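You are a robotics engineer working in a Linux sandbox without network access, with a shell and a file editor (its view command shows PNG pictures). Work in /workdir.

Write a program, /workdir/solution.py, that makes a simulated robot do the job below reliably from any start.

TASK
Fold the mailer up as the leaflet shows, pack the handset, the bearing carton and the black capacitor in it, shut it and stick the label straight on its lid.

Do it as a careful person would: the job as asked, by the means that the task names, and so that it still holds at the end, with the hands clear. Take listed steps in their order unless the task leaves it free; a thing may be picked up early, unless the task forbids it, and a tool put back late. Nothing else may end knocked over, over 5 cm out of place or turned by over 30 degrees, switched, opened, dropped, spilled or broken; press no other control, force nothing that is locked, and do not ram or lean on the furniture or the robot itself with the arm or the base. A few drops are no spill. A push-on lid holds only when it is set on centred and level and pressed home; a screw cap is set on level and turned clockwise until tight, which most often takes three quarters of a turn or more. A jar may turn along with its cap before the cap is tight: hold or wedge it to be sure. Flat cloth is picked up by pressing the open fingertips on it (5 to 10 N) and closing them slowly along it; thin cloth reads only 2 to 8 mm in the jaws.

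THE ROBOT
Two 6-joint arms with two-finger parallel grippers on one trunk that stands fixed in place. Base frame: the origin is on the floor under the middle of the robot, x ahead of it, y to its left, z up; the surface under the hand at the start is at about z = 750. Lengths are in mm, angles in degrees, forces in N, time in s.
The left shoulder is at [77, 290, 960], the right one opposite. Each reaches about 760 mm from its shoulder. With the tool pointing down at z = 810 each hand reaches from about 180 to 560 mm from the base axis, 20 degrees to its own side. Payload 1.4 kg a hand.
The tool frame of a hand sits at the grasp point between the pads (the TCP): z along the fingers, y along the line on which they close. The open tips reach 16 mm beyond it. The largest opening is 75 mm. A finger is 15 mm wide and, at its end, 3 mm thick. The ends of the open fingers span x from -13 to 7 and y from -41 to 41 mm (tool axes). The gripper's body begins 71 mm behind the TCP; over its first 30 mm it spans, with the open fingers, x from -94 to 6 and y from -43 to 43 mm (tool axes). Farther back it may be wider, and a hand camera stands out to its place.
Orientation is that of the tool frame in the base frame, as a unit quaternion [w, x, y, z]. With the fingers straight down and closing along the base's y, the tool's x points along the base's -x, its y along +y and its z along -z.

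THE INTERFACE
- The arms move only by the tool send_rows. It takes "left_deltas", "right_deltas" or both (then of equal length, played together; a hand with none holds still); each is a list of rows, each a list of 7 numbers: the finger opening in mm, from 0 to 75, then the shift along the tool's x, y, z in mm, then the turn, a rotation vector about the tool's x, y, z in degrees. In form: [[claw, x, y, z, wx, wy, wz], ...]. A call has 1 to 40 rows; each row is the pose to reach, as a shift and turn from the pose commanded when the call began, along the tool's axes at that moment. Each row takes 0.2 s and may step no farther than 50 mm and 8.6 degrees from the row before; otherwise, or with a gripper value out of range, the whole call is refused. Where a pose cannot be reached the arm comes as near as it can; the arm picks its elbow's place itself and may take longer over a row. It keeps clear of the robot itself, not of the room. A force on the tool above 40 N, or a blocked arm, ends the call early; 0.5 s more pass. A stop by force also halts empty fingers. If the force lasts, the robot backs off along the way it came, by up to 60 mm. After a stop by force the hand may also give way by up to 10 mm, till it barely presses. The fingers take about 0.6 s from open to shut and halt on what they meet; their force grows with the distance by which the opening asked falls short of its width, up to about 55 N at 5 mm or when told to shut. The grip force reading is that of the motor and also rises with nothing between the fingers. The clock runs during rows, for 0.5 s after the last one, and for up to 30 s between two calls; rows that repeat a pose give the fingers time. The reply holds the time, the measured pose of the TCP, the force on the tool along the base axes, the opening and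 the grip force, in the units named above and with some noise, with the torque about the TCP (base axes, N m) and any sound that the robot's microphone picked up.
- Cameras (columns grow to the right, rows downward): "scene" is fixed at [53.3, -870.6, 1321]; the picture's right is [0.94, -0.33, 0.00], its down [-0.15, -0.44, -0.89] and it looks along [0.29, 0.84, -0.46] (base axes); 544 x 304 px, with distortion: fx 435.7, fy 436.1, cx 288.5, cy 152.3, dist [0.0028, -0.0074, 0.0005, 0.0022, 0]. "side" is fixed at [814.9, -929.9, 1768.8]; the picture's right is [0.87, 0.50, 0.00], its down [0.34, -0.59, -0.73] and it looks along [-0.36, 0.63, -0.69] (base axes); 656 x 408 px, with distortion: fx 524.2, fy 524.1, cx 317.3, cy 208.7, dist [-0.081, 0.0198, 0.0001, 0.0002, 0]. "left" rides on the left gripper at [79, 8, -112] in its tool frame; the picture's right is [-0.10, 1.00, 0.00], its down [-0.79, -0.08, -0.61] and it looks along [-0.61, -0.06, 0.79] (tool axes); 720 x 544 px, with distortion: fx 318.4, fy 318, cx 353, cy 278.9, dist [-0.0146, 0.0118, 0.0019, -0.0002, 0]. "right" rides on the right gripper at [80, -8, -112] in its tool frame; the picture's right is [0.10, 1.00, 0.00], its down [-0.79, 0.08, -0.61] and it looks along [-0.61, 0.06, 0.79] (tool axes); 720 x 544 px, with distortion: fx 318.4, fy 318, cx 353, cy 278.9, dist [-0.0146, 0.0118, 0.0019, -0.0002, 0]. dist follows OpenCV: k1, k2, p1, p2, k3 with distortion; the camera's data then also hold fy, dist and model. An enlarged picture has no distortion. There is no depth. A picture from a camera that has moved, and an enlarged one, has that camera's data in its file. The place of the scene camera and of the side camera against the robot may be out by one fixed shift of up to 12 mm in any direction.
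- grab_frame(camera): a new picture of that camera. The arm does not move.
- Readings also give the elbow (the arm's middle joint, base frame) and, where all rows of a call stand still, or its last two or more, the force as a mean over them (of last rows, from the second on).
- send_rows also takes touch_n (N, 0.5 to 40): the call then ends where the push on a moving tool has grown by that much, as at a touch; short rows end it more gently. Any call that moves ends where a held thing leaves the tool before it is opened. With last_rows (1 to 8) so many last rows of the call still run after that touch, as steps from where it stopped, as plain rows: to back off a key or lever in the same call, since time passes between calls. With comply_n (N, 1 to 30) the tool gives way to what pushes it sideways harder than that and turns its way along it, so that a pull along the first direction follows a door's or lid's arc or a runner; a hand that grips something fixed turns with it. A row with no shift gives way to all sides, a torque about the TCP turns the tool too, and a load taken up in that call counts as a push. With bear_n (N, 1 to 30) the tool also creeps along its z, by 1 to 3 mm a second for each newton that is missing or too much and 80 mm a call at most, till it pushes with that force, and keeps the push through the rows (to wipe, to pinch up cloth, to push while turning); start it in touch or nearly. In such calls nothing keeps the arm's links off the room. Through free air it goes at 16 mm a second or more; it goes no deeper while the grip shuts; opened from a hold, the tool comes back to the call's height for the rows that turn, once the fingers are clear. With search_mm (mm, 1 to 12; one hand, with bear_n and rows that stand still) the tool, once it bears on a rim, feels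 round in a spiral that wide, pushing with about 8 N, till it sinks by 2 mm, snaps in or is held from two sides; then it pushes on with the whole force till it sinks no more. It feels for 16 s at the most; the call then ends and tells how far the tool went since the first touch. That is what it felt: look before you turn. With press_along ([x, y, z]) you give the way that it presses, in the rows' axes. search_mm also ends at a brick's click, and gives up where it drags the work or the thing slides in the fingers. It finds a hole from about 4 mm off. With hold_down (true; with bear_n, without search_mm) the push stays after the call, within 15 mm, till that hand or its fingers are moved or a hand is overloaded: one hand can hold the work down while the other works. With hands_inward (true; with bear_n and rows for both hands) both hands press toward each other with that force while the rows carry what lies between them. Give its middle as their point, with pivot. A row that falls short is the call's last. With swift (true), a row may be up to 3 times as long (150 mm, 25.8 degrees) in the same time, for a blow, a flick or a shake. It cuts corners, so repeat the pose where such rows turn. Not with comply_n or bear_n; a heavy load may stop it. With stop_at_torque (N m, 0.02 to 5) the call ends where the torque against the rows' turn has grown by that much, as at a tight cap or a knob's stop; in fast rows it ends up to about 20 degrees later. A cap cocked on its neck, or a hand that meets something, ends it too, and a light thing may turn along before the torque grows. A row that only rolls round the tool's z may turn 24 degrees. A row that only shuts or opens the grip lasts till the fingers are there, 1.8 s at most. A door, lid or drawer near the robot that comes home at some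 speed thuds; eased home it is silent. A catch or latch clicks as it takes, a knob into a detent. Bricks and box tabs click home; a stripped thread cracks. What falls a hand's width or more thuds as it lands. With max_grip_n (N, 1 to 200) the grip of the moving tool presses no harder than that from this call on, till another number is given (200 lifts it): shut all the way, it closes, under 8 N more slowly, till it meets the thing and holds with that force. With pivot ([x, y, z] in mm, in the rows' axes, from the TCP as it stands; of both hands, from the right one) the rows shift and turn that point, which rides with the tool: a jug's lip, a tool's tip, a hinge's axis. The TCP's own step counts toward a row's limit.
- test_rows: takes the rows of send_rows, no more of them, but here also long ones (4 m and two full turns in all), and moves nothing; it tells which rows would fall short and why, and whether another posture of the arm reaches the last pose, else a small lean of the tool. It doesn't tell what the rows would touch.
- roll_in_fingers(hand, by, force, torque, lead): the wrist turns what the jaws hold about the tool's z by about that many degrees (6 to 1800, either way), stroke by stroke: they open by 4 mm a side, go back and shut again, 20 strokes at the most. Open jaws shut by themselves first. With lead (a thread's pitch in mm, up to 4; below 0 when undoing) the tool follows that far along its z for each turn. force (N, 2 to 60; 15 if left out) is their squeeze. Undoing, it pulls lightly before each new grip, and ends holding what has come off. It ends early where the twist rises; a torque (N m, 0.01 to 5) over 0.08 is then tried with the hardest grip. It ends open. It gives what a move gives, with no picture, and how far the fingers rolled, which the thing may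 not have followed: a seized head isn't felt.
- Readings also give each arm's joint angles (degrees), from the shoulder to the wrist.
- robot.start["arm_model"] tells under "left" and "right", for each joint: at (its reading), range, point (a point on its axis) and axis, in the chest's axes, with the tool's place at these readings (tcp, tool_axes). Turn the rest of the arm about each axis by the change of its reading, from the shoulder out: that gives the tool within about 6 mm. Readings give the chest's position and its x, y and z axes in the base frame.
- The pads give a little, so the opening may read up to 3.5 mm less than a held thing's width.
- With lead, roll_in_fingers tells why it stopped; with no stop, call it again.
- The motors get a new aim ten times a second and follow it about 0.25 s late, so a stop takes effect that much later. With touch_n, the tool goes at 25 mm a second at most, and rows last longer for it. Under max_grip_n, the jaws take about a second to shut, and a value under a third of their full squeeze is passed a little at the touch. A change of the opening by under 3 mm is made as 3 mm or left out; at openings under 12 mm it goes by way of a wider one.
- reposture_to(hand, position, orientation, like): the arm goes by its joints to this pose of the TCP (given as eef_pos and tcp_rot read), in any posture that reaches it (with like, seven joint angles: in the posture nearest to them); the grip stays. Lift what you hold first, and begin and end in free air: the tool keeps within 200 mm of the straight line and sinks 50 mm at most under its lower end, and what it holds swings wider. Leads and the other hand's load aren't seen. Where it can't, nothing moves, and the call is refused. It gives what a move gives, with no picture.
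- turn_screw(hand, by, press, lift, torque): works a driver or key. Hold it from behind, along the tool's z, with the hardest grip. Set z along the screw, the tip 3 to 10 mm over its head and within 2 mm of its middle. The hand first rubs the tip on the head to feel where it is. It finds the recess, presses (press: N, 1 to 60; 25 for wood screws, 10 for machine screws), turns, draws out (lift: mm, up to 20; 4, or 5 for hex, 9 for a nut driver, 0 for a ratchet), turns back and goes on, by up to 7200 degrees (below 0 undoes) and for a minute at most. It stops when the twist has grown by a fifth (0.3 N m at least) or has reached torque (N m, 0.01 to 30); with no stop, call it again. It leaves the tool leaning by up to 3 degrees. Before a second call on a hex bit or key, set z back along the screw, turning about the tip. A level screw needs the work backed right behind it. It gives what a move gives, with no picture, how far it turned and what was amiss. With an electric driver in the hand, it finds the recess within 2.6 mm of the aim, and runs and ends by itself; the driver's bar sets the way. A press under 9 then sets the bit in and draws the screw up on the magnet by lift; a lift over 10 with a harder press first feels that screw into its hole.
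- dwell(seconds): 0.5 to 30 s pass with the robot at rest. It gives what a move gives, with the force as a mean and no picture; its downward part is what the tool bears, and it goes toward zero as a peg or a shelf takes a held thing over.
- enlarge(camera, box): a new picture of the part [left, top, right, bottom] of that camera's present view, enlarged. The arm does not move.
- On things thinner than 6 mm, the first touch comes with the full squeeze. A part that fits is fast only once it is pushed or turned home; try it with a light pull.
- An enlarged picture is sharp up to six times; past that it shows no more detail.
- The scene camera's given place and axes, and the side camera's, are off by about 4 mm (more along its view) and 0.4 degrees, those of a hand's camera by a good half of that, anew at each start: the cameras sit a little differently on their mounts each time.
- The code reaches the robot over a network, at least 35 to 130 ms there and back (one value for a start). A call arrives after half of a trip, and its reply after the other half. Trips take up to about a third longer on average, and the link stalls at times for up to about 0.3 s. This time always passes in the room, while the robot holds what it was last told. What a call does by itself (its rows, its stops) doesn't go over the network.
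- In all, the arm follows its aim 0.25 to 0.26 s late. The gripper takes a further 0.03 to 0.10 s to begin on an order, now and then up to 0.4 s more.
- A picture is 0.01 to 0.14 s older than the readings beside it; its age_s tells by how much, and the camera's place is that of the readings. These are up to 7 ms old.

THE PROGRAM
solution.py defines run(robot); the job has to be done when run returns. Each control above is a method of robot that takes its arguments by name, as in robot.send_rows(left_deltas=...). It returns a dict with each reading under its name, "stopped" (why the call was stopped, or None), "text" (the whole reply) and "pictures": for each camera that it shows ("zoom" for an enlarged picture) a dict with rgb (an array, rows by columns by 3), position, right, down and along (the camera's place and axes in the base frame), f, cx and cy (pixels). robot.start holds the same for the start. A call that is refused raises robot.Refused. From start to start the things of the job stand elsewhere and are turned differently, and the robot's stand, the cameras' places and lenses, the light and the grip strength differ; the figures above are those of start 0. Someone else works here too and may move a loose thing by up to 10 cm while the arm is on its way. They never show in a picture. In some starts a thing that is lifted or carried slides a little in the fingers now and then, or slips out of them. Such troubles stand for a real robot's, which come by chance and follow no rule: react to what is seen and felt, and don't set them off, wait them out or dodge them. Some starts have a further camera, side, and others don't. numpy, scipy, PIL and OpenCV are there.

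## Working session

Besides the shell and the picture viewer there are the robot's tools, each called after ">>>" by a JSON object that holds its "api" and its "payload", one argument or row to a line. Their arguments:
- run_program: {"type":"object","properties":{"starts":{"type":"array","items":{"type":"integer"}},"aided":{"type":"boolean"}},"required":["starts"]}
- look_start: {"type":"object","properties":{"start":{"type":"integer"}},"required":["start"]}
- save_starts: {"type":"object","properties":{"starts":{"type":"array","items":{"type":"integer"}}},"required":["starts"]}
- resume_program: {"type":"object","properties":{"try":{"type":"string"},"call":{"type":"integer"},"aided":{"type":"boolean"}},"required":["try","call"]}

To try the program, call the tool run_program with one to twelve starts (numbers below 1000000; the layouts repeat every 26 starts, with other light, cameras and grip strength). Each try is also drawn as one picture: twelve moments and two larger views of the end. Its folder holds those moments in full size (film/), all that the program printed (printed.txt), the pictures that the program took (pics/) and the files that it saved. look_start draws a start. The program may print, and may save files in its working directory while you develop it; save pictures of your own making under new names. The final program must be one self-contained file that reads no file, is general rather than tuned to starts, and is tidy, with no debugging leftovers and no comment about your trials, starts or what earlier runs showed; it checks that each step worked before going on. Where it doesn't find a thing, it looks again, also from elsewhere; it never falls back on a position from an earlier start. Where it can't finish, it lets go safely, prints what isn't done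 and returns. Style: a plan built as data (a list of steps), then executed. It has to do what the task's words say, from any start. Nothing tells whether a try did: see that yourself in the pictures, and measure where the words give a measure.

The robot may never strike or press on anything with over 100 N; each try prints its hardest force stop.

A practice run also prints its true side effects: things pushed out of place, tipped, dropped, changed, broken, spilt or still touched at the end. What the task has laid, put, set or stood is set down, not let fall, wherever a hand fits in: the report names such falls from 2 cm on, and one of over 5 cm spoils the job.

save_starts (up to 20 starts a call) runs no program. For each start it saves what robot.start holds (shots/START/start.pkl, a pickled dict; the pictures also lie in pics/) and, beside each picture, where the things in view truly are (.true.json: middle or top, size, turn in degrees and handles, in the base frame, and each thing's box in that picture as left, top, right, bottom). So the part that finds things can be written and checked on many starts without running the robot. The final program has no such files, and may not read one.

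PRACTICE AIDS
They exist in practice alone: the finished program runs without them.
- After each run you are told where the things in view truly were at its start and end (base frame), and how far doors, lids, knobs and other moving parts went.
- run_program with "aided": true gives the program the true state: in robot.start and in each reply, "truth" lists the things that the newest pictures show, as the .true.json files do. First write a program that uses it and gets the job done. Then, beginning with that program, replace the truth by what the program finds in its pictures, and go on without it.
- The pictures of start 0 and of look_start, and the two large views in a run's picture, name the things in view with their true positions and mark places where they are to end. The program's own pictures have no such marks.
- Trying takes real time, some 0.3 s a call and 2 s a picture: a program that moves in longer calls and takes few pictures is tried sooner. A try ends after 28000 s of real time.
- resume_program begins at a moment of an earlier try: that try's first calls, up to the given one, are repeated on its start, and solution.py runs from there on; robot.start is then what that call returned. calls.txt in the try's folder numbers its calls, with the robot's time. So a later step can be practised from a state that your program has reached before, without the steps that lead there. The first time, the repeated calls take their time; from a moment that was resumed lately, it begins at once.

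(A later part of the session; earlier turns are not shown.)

View /workdir/dev/m.png

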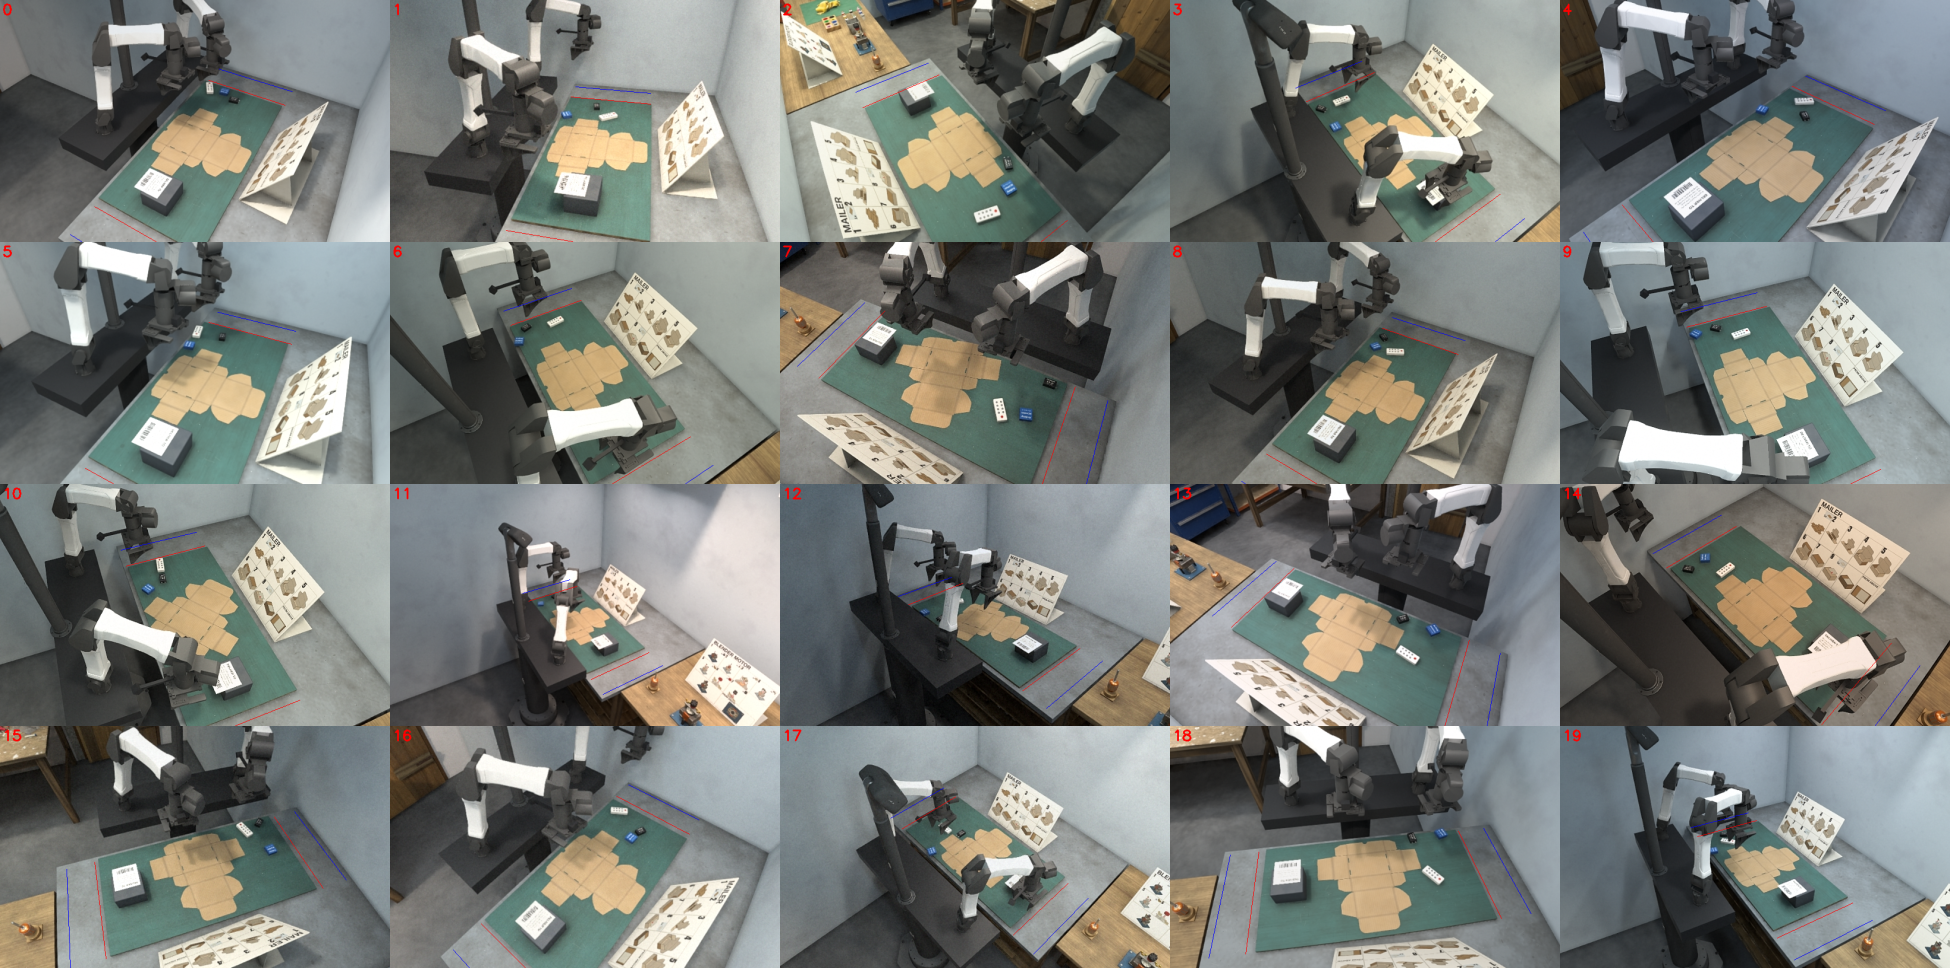

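```bash
cd /workdir && wc -l sol/*.py && cat mk.py && cat sol/10_geometry.py sol/20_arm.py
```

```text
   150 sol/10_geometry.py
   197 sol/20_arm.py
   117 sol/30_mailer.py
   326 sol/40_vision.py
   352 sol/50_cell.py
   130 sol/60_survey.py
   250 sol/70_skills.py
   469 sol/80_fold.py
   167 sol/82_pack.py
   154 sol/84_shut.py
   142 sol/86_label.py
   113 sol/90_plan.py
  2567 total
"""mk.py [final] [stop=K] [from=RUN:K] [extra.py ...] -> solution.py"""
import sys,glob,pickle
a=sys.argv[1:]; out='\n\n'.join(open(f).read() for f in sorted(glob.glob('/workdir/sol/*.py')))
if 'final' not in a:
    o=dict(x.split('=') for x in a if '=' in x); R=None
    if 'from' in o:
        r,k=o['from'].split(':'); R=(r,int(k)); f=glob.glob('/workdir/runs/%s_*/ck%02d.pkl'%R)[0]
        print('resume try',f.split('/')[-2],'call',pickle.load(open(f,'rb'))['n'])
    out+=open('/workdir/dev/harness.py').read()+'\nRESUME=%r\nSTOP=%s\nTRIES=%s\n'%(R,o.get('stop'),o.get('tries',2))
    for x in a:
        if x.endswith('.py'): out+=open(x).read()
compile(out,'s','exec'); open('/workdir/solution.py','w').write(out)
"""Fold the mailer, pack it, shut it and label it.

The arms are first calibrated against the flat blank. Every crease is then folded well past
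its place, so that it springs back to where it belongs and no hand has to hold it there.
Lengths are in mm, angles in degrees, forces in N; a pose is a 4 x 4 matrix in the base frame.
"""
import re
from collections import namedtuple
from contextlib import suppress
from functools import lru_cache
from itertools import product

import cv2
import numpy as np
from scipy.ndimage import map_coordinates
from scipy.optimize import least_squares
from scipy.spatial import ConvexHull, cKDTree
from scipy.spatial.transform import Rotation


class Trouble(Exception):
    """A step did not work."""


class Slip(Trouble):
    """A move ended because what was between the fingers gave way or left them."""


# ---------------------------------------------------------------------------- geometry

DOWN = np.diag([-1.0, 1.0, -1.0])
UP = np.array([0.0, 0.0, 1.0])
ZERO = np.zeros(3)
NOTHING = np.zeros((0, 3))


def rx(deg):
    c, s = np.cos(np.radians(deg)), np.sin(np.radians(deg))
    return np.array([[1, 0, 0], [0, c, -s], [0, s, c]])


def ry(deg):
    c, s = np.cos(np.radians(deg)), np.sin(np.radians(deg))
    return np.array([[c, 0, s], [0, 1, 0], [-s, 0, c]])


def rz(deg):
    c, s = np.cos(np.radians(deg)), np.sin(np.radians(deg))
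    return np.array([[c, -s, 0], [s, c, 0], [0, 0, 1]])


def turn(vector):
    return cv2.Rodrigues(np.radians(np.asarray(vector, float)))[0]


def turn_vector(matrix):
    return Rotation.from_matrix(matrix).as_rotvec(degrees=True)


def unit(v):
    return np.asarray(v, float) / np.linalg.norm(v)


def wrap(deg, period=360):
    return (deg + period / 2) % period - period / 2


def pose(position=(0, 0, 0), rotation=None):
    T = np.eye(4)
    T[:3, 3] = position
    if rotation is not None:
        T[:3, :3] = rotation
    return T


def about(point, rotation):
    """The motion that turns about a point."""
    return pose(np.asarray(point, float) - rotation @ point, rotation)


def inv(T):
    return pose(-T[:3, :3].T @ T[:3, 3], T[:3, :3].T)


def apply(T, points):
    return np.asarray(points, float) @ T[:3, :3].T + T[:3, 3]


def yaw_of(T):
    return np.degrees(np.arctan2(T[1, 0], T[0, 0]))


def blend(A, B, t):
    w = turn_vector(A[:3, :3].T @ B[:3, :3])
    return pose(A[:3, 3] + t * (B[:3, 3] - A[:3, 3]), A[:3, :3] @ turn(w * t))


def gap(A, B):
    """Distance and angle between two poses."""
    cosine = (np.trace(A[:3, :3].T @ B[:3, :3]) - 1) / 2
    return np.linalg.norm(B[:3, 3] - A[:3, 3]), np.degrees(np.arccos(np.clip(cosine, -1, 1)))


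def aim(heading, lean, spin):
    """Fingers that lean from straight down toward a heading, spun about their own axis."""
    return rz(heading) @ ry(-lean) @ rz(spin) @ DOWN


def corners(xs, ys, zs):
    return np.array(list(product(xs, ys, zs)), float)


def spaced(a, b, step):
    return np.linspace(a, b, int(np.ceil(np.linalg.norm(np.subtract(b, a)) / step)) + 1)


def block_cloud(xs, ys, zs, step):
    """Points on the faces of a block."""
    points = corners(spaced(*xs, step), spaced(*ys, step), spaced(*zs, step))
    return points[(np.isclose(points, points.min(0)) | np.isclose(points, points.max(0))).any(1)]


def thinned(points, step=6):
    return points[np.unique(points // step @ (1, 1e3, 1e6), return_index=True)[1]]


def inside(outline, points):
    """Which of the 2-d points lie in the polygon."""
    a, b = outline[:, None, :], np.roll(outline, -1, 0)[:, None, :]
    x, y = points[:, 0], points[:, 1]
    dy = b[..., 1] - a[..., 1]
    cross = a[..., 0] + (y - a[..., 1]) * (b[..., 0] - a[..., 0]) / np.where(dy == 0, 1e-9, dy)
    return (((a[..., 1] > y) != (b[..., 1] > y)) & (x < cross)).sum(0) % 2 == 1


def climb(score, start, steps, halvings):
    """Pattern search for the highest score."""
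    best, steps = np.array(start, float), np.array(steps, float)
    top = score(best)
    for _ in range(halvings):
        for _ in range(8):
            before = top
            for step in np.vstack([np.diag(steps), -np.diag(steps)]):
                value = score(best + step)
                if value > top:
                    best, top = best + step, value
            if top == before:
                break
        steps = steps / 2
    return best, top
# ---------------------------------------------------------------------------- the arms' build

HANDS = ('left', 'right')
SIGN = {'left': 1, 'right': -1}
OTHER = {'left': 'right', 'right': 'left'}
JOINT_RANGE = np.array([[-148, 173], [-88, 118], [22, 167], [-88, 88], [2, 178], [-118, 118]], float)
STIFFNESS = np.array([80, 80, 80, 30, 15, 10.0])           # N m per radian
FRICTION = np.array([0.2, 0.75, 0.52, 0.34, 0.34, 0.32])   # degrees by which a joint trails
SAG = np.array([0, 0.04, 0.12, 0.4, 0.3, 0.2])             # degrees per N m that no reading shows
MASSES = ((1.47, (0, 0, 132)), (0.98, (125, 0, 55)), (0.47, (0, 0, -40)), (0.4, (0, 0, -20)), (0.7, (-40, 0, -100)))
TIP = np.array([-1.0, 0.0, 14.0])
WRIST = np.array([-44, 0, -166.3])
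FINGER = ((0, 12.6, 3), (40, 43, 8), (53, 53, 13), (71, 99, 21), (87, 99, 25))   # height, width, thickness


def link_frames(hand, q):
    """Frames of the turret, upper arm, forearm, wrist link, roll motor and tool."""
    s = SIGN[hand]
    turret = pose((60, 300 * s, 960), rz(-s * q[0]))
    upper = turret @ pose((20, 0, 0), ry(q[1]))
    fore = upper @ pose((0, 0, 264), ry(q[2] - 90))
    wrist = fore @ pose((245, 0, 60), ry(q[3] - 90))
    motor = wrist @ pose((0, 0, -74), rx(s * (q[4] - 90)))
    tool = motor @ pose(rotation=rz(s * q[5])) @ pose((-44, 0, -166.3), DOWN)
    return turret, upper, fore, wrist, motor, tool


def forward(hand, q):
    return link_frames(hand, q)[-1]


def inverse(hand, T):
    """Joint angles for a tool pose; the elbow is stretched where the pose is too far away."""
    s = SIGN[hand]
    w = apply(T, WRIST) - (60, 300 * s, 960)
    yaw = np.degrees(np.arctan2(w[1], w[0]))
    M = rz(-yaw) @ T[:3, :3] @ DOWN
    pitch = np.arctan2(M[0, 2], M[2, 2])
    side = np.degrees(np.arcsin(min(1, max(-1, -M[1, 2]))))
    roll = np.degrees(np.arctan2(M[1, 0], M[1, 1]))
    r = np.hypot(w[0], w[1]) - 20 + 74 * np.sin(pitch)
    z = w[2] + 74 * np.cos(pitch)
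    fore = np.hypot(245, 60)
    c = min(1, max(-1, (r * r + z * z - 264 ** 2 - fore ** 2) / (2 * 264 * fore)))
    bend = np.arccos(c)
    q2 = np.degrees(np.arctan2(r, z) - np.arctan2(fore * np.sin(bend), 264 + fore * c))
    q3 = np.degrees(bend + np.arctan2(60, 245))
    return np.array([-s * yaw, q2, q3, 180 + np.degrees(pitch) - q2 - q3, 90 + s * side, s * roll])


def within_range(q):
    return q.clip(JOINT_RANGE[:, 0] + 0.5, JOINT_RANGE[:, 1] - 0.5)


def read_pose(reading, hand):
    w, x, y, z = reading[hand + '_tcp_rot']
    return pose(reading[hand + '_eef_pos'], Rotation.from_quat([x, y, z, w]).as_matrix())


def at(point, rotation, tip=TIP):
    """The tool pose that has the fingertips at a point."""
    return pose(np.asarray(point, float) - rotation @ tip, rotation)


def joint_margin(q):
    return min((q - JOINT_RANGE[:, 0]).min(), (JOINT_RANGE[:, 1] - q).min())


def joint_axes(hand, frames):
    """Direction of, and a point on, each joint's axis."""
    turret, upper, fore, wrist, motor, _ = frames
    s = SIGN[hand]
    axes = [-s * UP, upper[:3, 1], fore[:3, 1], wrist[:3, 1], s * motor[:3, 0], s * motor[:3, 2]]
    return np.array(axes), np.array([F[:3, 3] for F in (turret, upper, fore, wrist, motor, motor)])


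def joint_torques(hand, q, force):
    """What each joint must give, in N m, for the fingertips to push with a force."""
    frames = link_frames(hand, q)
    axes, origins = joint_axes(hand, frames)
    return (np.cross(apply(frames[-1], TIP) - origins, force) * axes).sum(1) / 1000


def sag(hand, q):
    """How far the arm's own weight bends each joint."""
    frames = link_frames(hand, q)
    axes, origins = joint_axes(hand, frames)
    mass = np.array([0] + [m for m, _ in MASSES])
    centres = np.array([(0, 0, 0)] + [apply(F, c) for F, (_, c) in zip(frames[1:], MASSES)])
    arms = np.triu(np.ones((6, 6))) * mass
    levers = arms @ centres - arms.sum(1)[:, None] * origins
    return SAG * 9.81e-3 * (levers[:, 0] * axes[:, 1] - levers[:, 1] * axes[:, 0])


class Shape:
    """A union of convex parts."""

    def __init__(self, parts):
        hulls = [np.unique(ConvexHull(part).equations.round(4), axis=0) for part in parts]
        self.parts = parts
        self.planes = np.vstack(hulls).astype(np.float32)
        self.starts = np.cumsum([0] + [len(hull) for hull in hulls[:-1]])
        self.vertices = np.vstack(parts)
        self.bounds = self.vertices.min(0) - 30, self.vertices.max(0) + 30
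        self.cloud = np.unique(np.vstack([
            spaced(part[i], part[j], 14) for part in parts for face in ConvexHull(part).simplices
            for i, j in zip(face, np.roll(face, 1))]) // 9 * 9 + 4.5, axis=0)

    def distances(self, points):
        beyond = self.planes[:, :3] @ points.T.astype(np.float32) + self.planes[:, 3:]
        return np.maximum.reduceat(beyond, self.starts).min(0)


@lru_cache(maxsize=None)
def hand_shape(opening, load):
    """The gripper with its camera and the corners of what it carries, in the tool frame."""
    parts = [np.array(load)] if load else []
    for s in (1, -1):
        cuts = [corners((5 - width, 5), (s * opening / 2, s * (opening / 2 + thick)), (16 - height,))
                for height, width, thick in FINGER]
        parts += [np.vstack(pair) for pair in zip(cuts, cuts[1:])]
    ring = [rz(a) @ (33, 0, 0) for a in range(0, 360, 45)]
    parts.append(corners((-94, 6), (-46, 46), (-71, -101)))
    parts.append(np.array([p + (-44, 0, z) for p in ring for z in (-101, -196)]))
    parts.append(corners((-15, 70), (-10, 10), (-104, -120)))
    parts.append(corners((62, 99), (-22, 22), (-93, -131)))
    return Shape(parts)


def link_spheres(frames):
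    """Centres of spheres of 40 mm radius that cover the wrist with its motor, and the forearm."""
    fore, wrist, motor = (F[:3, 3] for F in frames[2:5])
    return np.vstack([apply(frames[3], [(74, 0, -74), (42, 0, -74)]), np.linspace(motor, wrist, 3), np.linspace(wrist, fore, 7)[1:]])


class Arm:
    """One arm: how its readings err, what it was told and where it is."""

    def __init__(self, hand):
        self.hand = hand
        self.errors = np.zeros(17)      # joint zeros, foot shift, foot tilt, camera shift, camera turn
        self.mount = np.eye(4)
        self.joints = np.zeros(6)
        self.command = np.eye(4)
        self.adrift = False             # the robot fell short of a row and took another pose for the command
        self.goal = np.zeros(6)
        self.lead = np.zeros(6)
        self.heading = np.zeros(6)
        self.opening = 75.0
        self.width = 75.0
        self.force = np.zeros(3)
        self.load = ()

    def foot(self):
        tilt = rx(self.errors[9]) @ ry(self.errors[10])
        return pose(self.errors[6:9]) @ about((60, 300 * SIGN[self.hand], 900), tilt)

    def frames(self, q):
        """True link frames at these readings."""
        foot = self.foot()
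        return [foot @ F for F in link_frames(self.hand, q + self.errors[:6] + sag(self.hand, q))]

    def tool(self, q=None):
        return self.frames(self.joints if q is None else q)[-1]

    def target(self):
        return self.tool(self.goal)

    def tip(self):
        return apply(self.tool(), TIP)

    def camera(self, q=None):
        return self.tool(q) @ pose(self.errors[11:14]) @ self.mount @ pose(rotation=turn(self.errors[14:17]))

    def readings_for(self, T):
        """The joint readings at which the tool truly has this pose."""
        q = inverse(self.hand, inv(self.foot()) @ T) - self.errors[:6]
        return q - sag(self.hand, q)

    def lead_for(self, T, force):
        """How far the joints must be sent beyond a pose for the fingertips to push with a force."""
        return np.degrees(joint_torques(self.hand, self.readings_for(T), force) / STIFFNESS)

    def row_to(self, T, opening):
        step = inv(self.command) @ T
        return [float(v) for v in (opening, *step[:3, 3], *turn_vector(step[:3, :3]))]

    def shape(self, opening=None):
        return hand_shape(int(np.ceil((self.opening if opening is None else opening) / 5) * 5), self.load)

    def carries(self, points):
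        self.load = tuple(map(tuple, apply(inv(self.target()), points)))

    def cloud(self, q=None, opening=None):
        frames = self.frames(self.joints if q is None else q)
        shell = corners((-23, 23), (-23, 23), (-23, 23))
        return np.vstack([apply(frames[-1], self.shape(opening).cloud)] + [shell + c for c in link_spheres(frames)])
```

```bash
cd /workdir && cat sol/30_mailer.py sol/40_vision.py
```

```text
# ---------------------------------------------------------------------------- the mailer's build

BOARD_Z = 762.0
CARD = 1.6
SIDES = {'left': 1, 'right': -1}


def mirrored(points):
    return [(x, -y) for x, y in points[::-1]]


def build_panels():
    """The flat blank, x toward the lid: name -> (parent, point on the crease, fold axis, outline)."""
    notch = [(-118 + 10.5 * np.sin(a), -10.5 * np.cos(a)) for a in np.linspace(0, np.pi, 7)]
    corner = [(263 + 22 * np.sin(a), 51 + 22 * np.cos(a)) for a in np.linspace(0, np.pi / 2, 5)]
    ear = [(58, 83.3), (58.2, 131), (62.1, 135), (101, 135), (114.8, 110.6), (116.4, 83.3)]
    wing = [(121, 77.5), (121.7, 86.4), (125.6, 96), (131.3, 104.1), (139, 111.8), (152.5, 121.8),
            (166.7, 130.8), (204.8, 130.8), (223.3, 77.5)]
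    panels = {
        'floor': (None, (0, 0), (0, 0), [(-56, -86), (-56, 86), (56, 86), (56, -86)]),
        'front': ('floor', (-56, 0), (0, 1), [(-56, 83.3), (-56, -83.3), (-118, -83.3)] + notch + [(-118, 83.3)]),
        'back': ('floor', (56, 0), (0, -1), [(56, -83.3), (56, 83.3), (118, 83.3), (118, -83.3)]),
        'lid': ('back', (118, 0), (0, -1), [(118, -77.5), (118, 77.5), (228.3, 77.5), (228.3, -77.5)]),
        'tuck': ('lid', (228.3, 0), (0, -1), [(228.3, -73), (228.3, 73)] + corner + mirrored(corner)),
    }
    for side, s in SIDES.items():
        for name, parent, crease, outline in (
                ('front ear', 'front', 83.3, [(-x, y) for x, y in ear[::-1]]),
                ('back ear', 'back', 83.3, ear),
                ('outer', 'floor', 86, [(-57, 86), (-57, 147.6), (57, 147.6), (57, 86)]),
                ('top', side + ' outer', 147.8, [(-53.7, 147.8), (-53.7, 152.6), (53.7, 152.6), (53.7, 147.8)]),
                ('inner', side + ' top', 152.6, [(-53.7, 152.6), (-51, 212.6), (51, 212.6), (53.7, 152.6)]),
                ('wing', 'lid', 77.5, wing)):
            panels[f'{side} {name}'] = (parent, (0, s * crease), (s, 0), outline if s > 0 else mirrored(outline))
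    return {name: (parent, np.array([*point, 0.0]), np.array([*axis, 0.0]), np.array(outline, float))
            for name, (parent, point, axis, outline) in panels.items()}


PANELS = build_panels()
OUTLINES = {name: np.c_[panel[3], np.zeros(len(panel[3]))] for name, panel in PANELS.items()}
CREASES = [name for name in PANELS if name != 'floor']


def lineage(name):
    """The creases between the floor and a panel."""
    return [] if name == 'floor' else lineage(PANELS[name][0]) + [name]


@lru_cache(maxsize=None)
def panel_edges(name):
    """Points along a panel's outline and the outward direction at each."""
    outline = PANELS[name][3]
    points, outward = [], []
    for a, b in zip(outline, np.roll(outline, -1, 0)):
        count = int(np.linalg.norm(b - a) / 5)
        if count:
            normal = unit((a[1] - b[1], b[0] - a[0]))
            if inside(outline, ((a + b) / 2 + 0.3 * normal)[None])[0]:
                normal = -normal
            points += [(*(a + (b - a) * (k + 0.5) / count), 0) for k in range(count)]
            outward += [(*normal, 0)] * count
    return np.array(points), np.array(outward)


@lru_cache(maxsize=None)
def panel_cloud(name):
    outline = PANELS[name][3]
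    low, high = outline.min(0), outline.max(0)
    grid = corners(np.arange(low[0] + 6, high[0], 11), np.arange(low[1] + 6, high[1], 11), (0,)).reshape(-1, 3)
    return np.vstack([OUTLINES[name], panel_edges(name)[0], grid[inside(outline, grid)]])


class Mailer:
    """Where the mailer's floor is and how far each crease is folded."""

    def __init__(self, floor, angles=None):
        self.floor = floor
        self.angles = {name: 0.0 for name in CREASES} | (angles or {})
        self.poses = {'floor': floor}
        for name in CREASES:
            parent, point, axis, _ = PANELS[name]
            self.poses[name] = self.poses[parent] @ about(point, turn(axis * self.angles[name]))

    def folded(self, angles):
        return Mailer(self.floor, self.angles | angles)

    def moved(self, motion):
        return Mailer(motion @ self.floor, self.angles)

    def point(self, panel, x, y, z=0.0):
        """A point given in the coordinates of the flat blank; z is on the inner face."""
        return apply(self.poses[panel], (x, y, z))

    def hinge(self, name):
        _, point, axis, _ = PANELS[name]
        return apply(self.poses[name], point), self.poses[name][:3, :3] @ axis

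    def yaw(self):
        return yaw_of(self.floor)

    def cloud(self, without=()):
        clouds = [apply(T, panel_cloud(name)) for name, T in self.poses.items() if name not in without]
        return np.vstack([NOTHING] + clouds)

    def hits(self, eye, points):
        """How far along each sight line, as a share of the way to its point, each panel is met."""
        shares = np.full((len(PANELS), len(points)), np.inf)
        for k, (name, T) in enumerate(self.poses.items()):
            start, ends = apply(inv(T), eye), apply(inv(T), points)
            share = start[2] / (start[2] - ends[:, 2] + 1e-9)
            met = inside(PANELS[name][3], start + share[:, None] * (ends - start)) & (share > 0)
            shares[k, met] = share[met]
        return shares


def lying(x, y, yaw):
    return pose((x, y, BOARD_Z + CARD / 2), rz(yaw))
# ---------------------------------------------------------------------------- pictures

BOARD_TINT = np.array([-0.29, 0.07])    # log(red / green), log(green / blue)
MAP_X, MAP_Y = (60, 900), (-620, 620)


def camera_pose(picture):
    axes = np.array([picture['right'], picture['down'], picture['along']]).T
    return pose(picture['position'], Rotation.from_matrix(axes).as_matrix())


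class View:
    """A picture, its camera, and which pixels show card, board, white, blue and black."""

    def __init__(self, picture, camera=None, doubt=(1.0, 0.2)):
        self.camera = camera_pose(picture) if camera is None else camera
        self.doubt = doubt
        self.focal = np.array([picture['f'], picture.get('fy', picture['f'])])
        self.centre = np.array([picture['cx'], picture['cy']])
        self.lens = picture.get('dist', np.zeros(5))
        self.rgb = cv2.GaussianBlur(picture['rgb'].astype(np.float32), (0, 0), 0.7)
        self.size = np.array(self.rgb.shape[1::-1])
        self.clear = np.ones(self.rgb.shape[:2], np.uint8)
        logs = np.log(self.rgb + 4)
        tint = logs[..., :2] - logs[..., 1:]
        bright = self.rgb[..., 1]
        green = (tint[..., 0] < -0.18) & (abs(tint[..., 1] - BOARD_TINT[1]) < 0.17) & (bright > 50)
        level = 108.0
        if green.mean() > 0.02:
            tint -= np.median(tint[green], axis=0) - BOARD_TINT
            level = np.median(bright[green])
        a, b = tint[..., 0], tint[..., 1]
        self.card = (a + b > 0.22) & (a > 0) & (bright > 0.4 * level)
        self.board = (a < -0.15) & (abs(b - BOARD_TINT[1]) < 0.2) & (bright > 0.35 * level)
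        self.white = (abs(a) < 0.13) & (abs(a + b) < 0.2) & (bright > 1.35 * level)
        self.blue = b < -0.2
        self.thing = ~self.board & ~self.card
        self.dark = (bright < 0.8 * level) & self.thing & ~self.blue

    def project(self, points):
        """Pixels of points in the base frame; far off the picture for what is out of sight."""
        local = apply(inv(self.camera), points)
        x, y = (local[..., :2] / np.maximum(local[..., 2:], 5)).clip(-2, 2).T
        k1, k2, p1, p2 = self.lens[:4]
        r2 = x * x + y * y
        radial = 1 + k1 * r2 + k2 * r2 * r2
        bent = np.array([x * radial + 2 * p1 * x * y + p2 * (r2 + 2 * x * x),
                         y * radial + p1 * (r2 + 2 * y * y) + 2 * p2 * x * y]).T
        return bent * self.focal + self.centre

    def sample(self, image, pixels):
        return map_coordinates(image, [pixels[..., 1], pixels[..., 0]], order=1, output=np.float32)

    def sees(self, points):
        return self.sample(self.clear, self.project(points)) > 0.99

    def hide(self, solids):
        """Leave out what these convex solids cover."""
        for solid in solids:
            if apply(inv(self.camera), solid)[:, 2].min() > 12:
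                hull = cv2.convexHull(self.project(solid).round().astype(np.int32))
                cv2.fillConvexPoly(self.clear, hull, 0)
                cv2.polylines(self.clear, [hull], True, 0, 5)

    def plan(self, image, z, step):
        """An image laid onto a level plane; rows run along x and columns along y."""
        xs, ys = np.arange(*MAP_X, step), np.arange(*MAP_Y, step)
        grid = np.stack([*np.meshgrid(xs, ys, indexing='ij'), np.full((len(xs), len(ys)), z)], -1)
        pixels = self.project(grid.reshape(-1, 3)).reshape(len(xs), len(ys), 2).astype(np.float32)
        return cv2.remap(image.astype(np.float32) * self.clear, pixels, None, cv2.INTER_LINEAR)


def find_blank(views, yaws, step=5):
    """The rough place of the flat blank, from matching its shape to what looks like card."""
    evidence = sum(v.plan(v.card * 1.0 - v.board, BOARD_Z, step) for v in views).clip(-1, 1)
    half = 330 // step
    best = (-np.inf, None)
    for yaw in yaws:
        shape = np.zeros((2 * half + 1, 2 * half + 1), np.uint8)
        for outline in OUTLINES.values():
            cells = (outline @ rz(yaw).T)[:, 1::-1] / step + half
            cv2.fillPoly(shape, [cells.round().astype(np.int32)], 1)
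        template = 2.0 * shape - cv2.dilate(shape, np.ones((9, 9)))
        scores = cv2.filter2D(evidence, -1, template.astype(np.float32), borderType=cv2.BORDER_CONSTANT) / shape.sum()
        i, j = np.unravel_index(scores.argmax(), scores.shape)
        if scores[i, j] > best[0]:
            best = (scores[i, j], lying(MAP_X[0] + i * step, MAP_Y[0] + j * step, yaw))
    return best[1] if best[0] > 0.2 else None


def expected_edges(view, mailer):
    """The mailer's edges that a view should show: points, pixels, outward normals, panel, card behind."""
    eye = view.camera[:3, 3]
    points, beyond, panels = [], [], []
    for k, (name, T) in enumerate(mailer.poses.items()):
        local, outward = panel_edges(name)
        facing = unit(apply(inv(T), eye) - local.mean(0))[2]
        if abs(facing) > 0.1:
            local = local + UP * np.sign(facing) * CARD / 2
            points.append(apply(T, local))
            beyond.append(apply(T, local + 3.5 * outward))
            panels.append(np.full(len(local), k))
    points, beyond, panels = np.vstack(points), np.vstack(beyond), np.concatenate(panels)
    keep = view.sees(points)
    points, beyond, panels = points[keep], beyond[keep], panels[keep]
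    index = np.arange(len(points))
    faces = np.array([T[:3, 2] for T in mailer.poses.values()])
    shares = mailer.hits(eye, points)
    shares[panels, index] = np.inf
    behind = mailer.hits(eye, beyond)
    backed = np.isfinite(behind.min(0))
    alike = abs((faces[behind.argmin(0)] * faces[panels]).sum(1)) > 0.9
    keep = (shares.min(0) > 0.992) & ~(backed & alike)
    pixels = view.project(points)
    along = view.project(points + np.cross(beyond - points, faces[panels]) / 3.5) - pixels
    normals = along[:, ::-1] * (1, -1) / (np.linalg.norm(along, axis=1)[:, None] + 1e-9)
    normals *= np.sign(((view.project(beyond) - pixels) * normals).sum(1))[:, None]
    return [part[keep] for part in (points, pixels, normals, panels, backed)]


def edge_strengths(view, pixels, normals, backed, offsets):
    """How much each spot along each normal looks like the edge of a panel."""
    spots = pixels[:, None] + offsets[None, :, None] * normals[:, None]
    ahead = normals[:, None] * 0.75
    jump = [view.sample(view.rgb[..., c], spots + ahead) - view.sample(view.rgb[..., c], spots - ahead) for c in range(3)]
    inner = view.sample(view.card, spots - 4 * ahead) > 0.5
    outer = view.sample(view.card, spots + 4 * ahead) > 0.5
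    clear = view.sample(view.clear, spots + 4 * ahead) > 0.99
    return np.linalg.norm(jump, axis=0) * (inner & clear & (outer == backed[:, None]))


def fit_mailer(views, mailer, floor_doubt, angle_doubt, radii=(12, 8, 5, 3, 3)):
    """Fit the mailer and the cameras to the edges in the views.

    floor_doubt is (shift x, y, z, turn x, y, z); angle_doubt names the creases that may have moved.
    Returns the mailer, what doubt is left for each of those creases, and the share of edges found.
    """
    names = list(angle_doubt)
    doubt = np.r_[floor_doubt, [angle_doubt[n] for n in names], np.repeat([v.doubt for v in views], 3, axis=1).ravel()]
    moves = np.array([[n in lineage(panel) for n in names] for panel in PANELS], float)
    total = np.zeros(len(doubt))
    for radius in radii:
        rows, misses, weights = [], [], []
        for k, view in enumerate(views):
            points, pixels, normals, panels, backed = expected_edges(view, mailer)
            offsets = np.arange(-radius, radius + 0.1, 0.5)
            strength = edge_strengths(view, pixels, normals, backed, offsets)
            peak = (np.minimum(strength, 40 + 0.2 * strength) * (1 - 0.4 * (offsets / radius) ** 2)).argmax(1)
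            peak = peak.clip(1, len(offsets) - 2)
            before, top, after = (strength[np.arange(len(peak)), peak + d] for d in (-1, 0, 1))
            misses.append(offsets[peak] + (0.25 * (before - after) / np.minimum(before - 2 * top + after, -1e-3)).clip(-0.5, 0.5))
            weights.append((top > 9) * np.where(backed, 0.5, 1.0))
            pull = np.array([((view.project(points + d) - pixels) * normals).sum(1) for d in np.eye(3)]).T
            twist = lambda centre: np.radians(np.cross(points - centre, pull))
            row = np.zeros((len(points), len(doubt)))
            row[:, :6] = np.c_[pull, twist(mailer.floor[:3, 3])]
            for i, name in enumerate(names):
                centre, axis = mailer.hinge(name)
                row[:, 6 + i] = twist(centre) @ axis * moves[panels, i]
            first = 6 + len(names) + 6 * k
            row[:, first:first + 6] = -np.c_[pull, twist(view.camera[:3, 3])]
            rows.append(row)
        rows, misses, weights = np.vstack(rows), np.concatenate(misses), np.concatenate(weights)
        step = np.zeros(len(doubt))
        for scale in np.geomspace(radius, radius / 5, 6):
            weighted = rows.T * weights / (1 + ((rows @ step - misses) / scale) ** 2) / max(1, radius / 4) ** 2
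            certainty = weighted @ rows + np.diag(doubt ** -2.0)
            step = np.linalg.solve(certainty, weighted @ misses - total / doubt ** 2)
        total += step
        mailer = mailer.moved(pose(step[:3]) @ about(mailer.floor[:3, 3], turn(step[3:6])))
        mailer = mailer.folded({n: mailer.angles[n] + d for n, d in zip(names, step[6:])})
        for view, d in zip(views, step[6 + len(names):].reshape(-1, 6)):
            view.camera = pose(d[:3]) @ about(view.camera[:3, 3], turn(d[3:])) @ view.camera
    found = (weights > 0) & (abs(rows @ step - misses) < 1.5)
    left = np.sqrt(np.diag(np.linalg.inv(certainty)))[6:]
    return mailer, dict(zip(names, left)), found.sum() / max(len(found), 100)


def silhouette_score(view, mailer, step=4):
    """Pixels of card less pixels of other things that the mailer would cover."""
    cover = np.zeros(view.clear[::step, ::step].shape, np.uint8)
    pixels = view.project(np.vstack([apply(T, OUTLINES[name]) for name, T in mailer.poses.items()]))
    ends = np.cumsum([len(outline) for outline in OUTLINES.values()])
    for polygon in np.split((pixels * 8 / step).astype(np.int32), ends[:-1]):
        cv2.fillPoly(cover, [polygon], 1, shift=3)
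    card, clear = view.card[::step, ::step], view.clear[::step, ::step]
    size = (np.linalg.norm(view.camera[:3, 3] - mailer.floor[:3, 3]) / view.focal[0]) ** 2
    return size * np.sum((2.0 * card - 1)[(cover & clear) > 0])


def track_mailer(views, mailer, floor_doubt, angle_doubt):
    """Fit the mailer roughly by its silhouette and then finely by its edges."""
    names = list(angle_doubt)
    doubt = np.r_[floor_doubt, [angle_doubt[n] for n in names]]
    loose = np.flatnonzero(doubt > 1)

    def changed(values):
        step = np.zeros(len(doubt))
        step[loose] = values
        moved = mailer.moved(pose(step[:3]) @ about(mailer.floor[:3, 3], turn(step[3:6])))
        return moved.folded({n: mailer.angles[n] + d for n, d in zip(names, step[6:])})

    def score(values):
        guess = changed(values)
        return sum(silhouette_score(view, guess) for view in views) - 2 * np.sum((values / doubt[loose]) ** 2)

    start = np.zeros(len(loose))
    for k in np.flatnonzero((loose >= 6) & (doubt[loose] >= 10)):
        start = max((start + share * doubt[loose[k]] * np.eye(len(loose))[k] for share in np.arange(-5, 2.1, 0.5)), key=score)
    rough = changed(climb(score, start, doubt[loose], 3)[0])
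    return fit_mailer(views, rough, floor_doubt, angle_doubt)


def fingertip_shift(views, arm):
    """How far the camera sits from its nominal mount, by where it shows the open fingertips."""
    view = views[0]
    brightest = np.max([v.rgb[..., 1] for v in views], axis=0)
    tips = np.array([(5, -arm.width / 2 - 1.9, 16), (5, arm.width / 2 + 1.9, 16)])
    expect = lambda shift: view.project(apply(view.camera @ inv(pose(shift) @ arm.mount), tips))
    seen = []
    for u, v in expect(np.zeros(3)).round().astype(int):
        window = brightest[v - 25:v + 25, u - 25:u + 25]
        ground = np.median(window[:8])
        dark = ((ground - window) / (ground - 40)).clip(0, 1)
        dark[dark < 0.25] = 0
        widths = dark.sum(1)
        row = np.argmax(widths > 2.5)
        if ground < 130 or row == 0:
            return None
        below = dark[row + 1:row + 4].sum(0)
        seen.append((u - 25 + below @ np.arange(50) / below.sum(),
                     v - 25 + row - (widths[row] - 2.5) / (widths[row] - widths[row - 1])))
    fit = least_squares(lambda shift: (expect(shift) - seen).ravel(), np.zeros(3))
    return fit.x if abs(fit.fun).max() < 1.2 and abs(fit.x).max() < 9 else None


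ARM_DOUBT = np.array([1, 1, 1, 3, 3, 3, 10, 10, 10, 0.7, 0.7, 2.5, 2.5, 2.5, 0.25, 0.25, 0.25])


def calibrate(arms, sightings, shifts, blank):
    """Fit the arms' errors and the blank's place to where the hand cameras saw themselves."""
    sightings = [(arms[hand], q, sag(hand, q), seen) for hand, q, seen in sightings]

    def misfit(x):
        floor = lying(*x[:3])
        out = [x[3:] / np.tile(ARM_DOUBT, 2)]
        for arm, errors in zip(arms.values(), x[3:].reshape(2, -1)):
            arm.errors = errors
            if shifts.get(arm.hand) is not None:
                out.append((errors[11:14] - shifts[arm.hand]) / 0.4)
        for arm, q, bend, seen in sightings:
            e = arm.errors
            camera = arm.foot() @ forward(arm.hand, q + e[:6] + bend) @ pose(e[11:14]) @ arm.mount
            off = inv(camera @ pose(rotation=turn(e[14:]))) @ floor @ seen
            out += [off[:3, 3] / 0.8, np.degrees((off - off.T)[[2, 0, 1], [1, 2, 0]]) / 2 / 0.15]
        return np.concatenate(out)

    start = np.r_[blank[:2, 3], yaw_of(blank), arms['left'].errors, arms['right'].errors]
    x = least_squares(misfit, start, loss='soft_l1', f_scale=2, max_nfev=25).x
    return lying(*x[:3]), np.median(abs(misfit(x)[34:]))


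ITEMS = {'handset': ((88, 36, 17), 'white'), 'bearing carton': ((44, 44, 17), 'blue'),
         'black capacitor': ((55, 30, 18), 'dark')}
LABEL, LABEL_Z = 100.0, BOARD_Z + 75
FEEDER = ((-27, 93), (-59, 59), (-75, -0.5))    # as seen from the label's middle
BOARD_DEPTH = 440


def solid_of(size, T):
    """The corners of a block that stands on this pose."""
    return apply(T, corners((-size[0] / 2, size[0] / 2), (-size[1] / 2, size[1] / 2), (0, size[2])))


def match_solid(views, colour, solid):
    """How well the outline of a convex solid parts its colour from the rest, from 0 to 1."""
    scores = []
    for view in views:
        hull = cv2.convexHull(view.project(solid).astype(np.float32))[:, 0]
        sides = np.roll(hull, -1, 0) - hull
        lengths = np.linalg.norm(sides, axis=1) + 1e-6
        outward = sides[:, ::-1] * (1, -1) / lengths[:, None]
        spots = hull[:, None, None] + np.linspace(0.1, 0.9, 9)[:, None, None] * sides[:, None, None]
        across = np.array([0.7, 1.5, 3, 5])[:, None] * outward[:, None, None]
        image = getattr(view, colour)
        clear = view.sample(view.clear, spots + across) * view.sample(view.clear, spots - across)
        contrast = (view.sample(image, spots - across) - view.sample(image, spots + across)) * clear
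        scores.append([(contrast.mean((1, 2)) @ lengths) / lengths.sum(), (clear.mean((1, 2)) @ lengths) / lengths.sum()])
    contrast, seen = np.sum(scores, axis=0)
    return contrast / max(seen, 0.8)


def find_block(views, colour, size, z, allowed, step=2):
    """The pose of a block of one colour that stands at height z, and how well it matches."""
    outline = 'thing' if size[2] else colour
    seen = np.maximum(sum(v.plan(v.clear, z + 0.7 * size[2], step) for v in views), 1)
    shape, tone = (sum(v.plan(getattr(v, kind), z + 0.7 * size[2], step) for v in views) / seen for kind in (outline, colour))
    mask = cv2.morphologyEx((shape > 0.6).astype(np.uint8), cv2.MORPH_OPEN, np.ones((2, 2)))
    best = (None, 0.0)
    for image in (mask, cv2.morphologyEx((tone > 0.4).astype(np.uint8), cv2.MORPH_CLOSE, np.ones((5, 5)))):
        for contour in cv2.findContours(image, cv2.RETR_EXTERNAL, cv2.CHAIN_APPROX_SIMPLE)[0]:
            (column, row), _, _ = cv2.minAreaRect(contour)
            x, y = MAP_X[0] + row * step, MAP_Y[0] + column * step
            if not (0.4 < cv2.contourArea(contour) * step ** 2 / (size[0] * size[1]) < 2.5 and allowed(x, y)):
                continue
            if tone[cv2.drawContours(np.zeros_like(image), [contour], 0, 1, -1) > 0].mean() > 0.3:
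                place = lambda p: pose((p[0], p[1], z), rz(p[2]))
                score = lambda p: match_solid(views, outline, solid_of(size, place(p)))
                found, value = climb(score, max(((x, y, yaw) for yaw in range(-90, 90, 10)), key=score), (4, 4, 6), 5)
                if value > best[1]:
                    best = (place(found), value)
    return best


def find_board_edge(views, y):
    """The x of the board's near edge around y."""
    found = []
    for view in views:
        board, clear = view.plan(view.board, BOARD_Z, 1.5), view.plan(view.clear & ~view.card, BOARD_Z, 1.5)
        columns = slice(int((y - 300 - MAP_Y[0]) / 1.5), int((y + 300 - MAP_Y[0]) / 1.5))
        board, clear = board[:, columns], clear[:, columns]
        rise = cv2.filter2D(board, -1, np.r_[-np.ones(6), 0, np.ones(6)][:, None]) / 6
        rise *= cv2.erode(clear, np.ones((13, 1))) > 0.99
        rise *= np.cumsum(board, axis=0) < 8
        found += [row for row, value in zip(rise.argmax(0), rise.max(0)) if value > 0.8]
    return MAP_X[0] + 1.5 * (np.median(found) + 0.5) if len(found) > 40 else None
```

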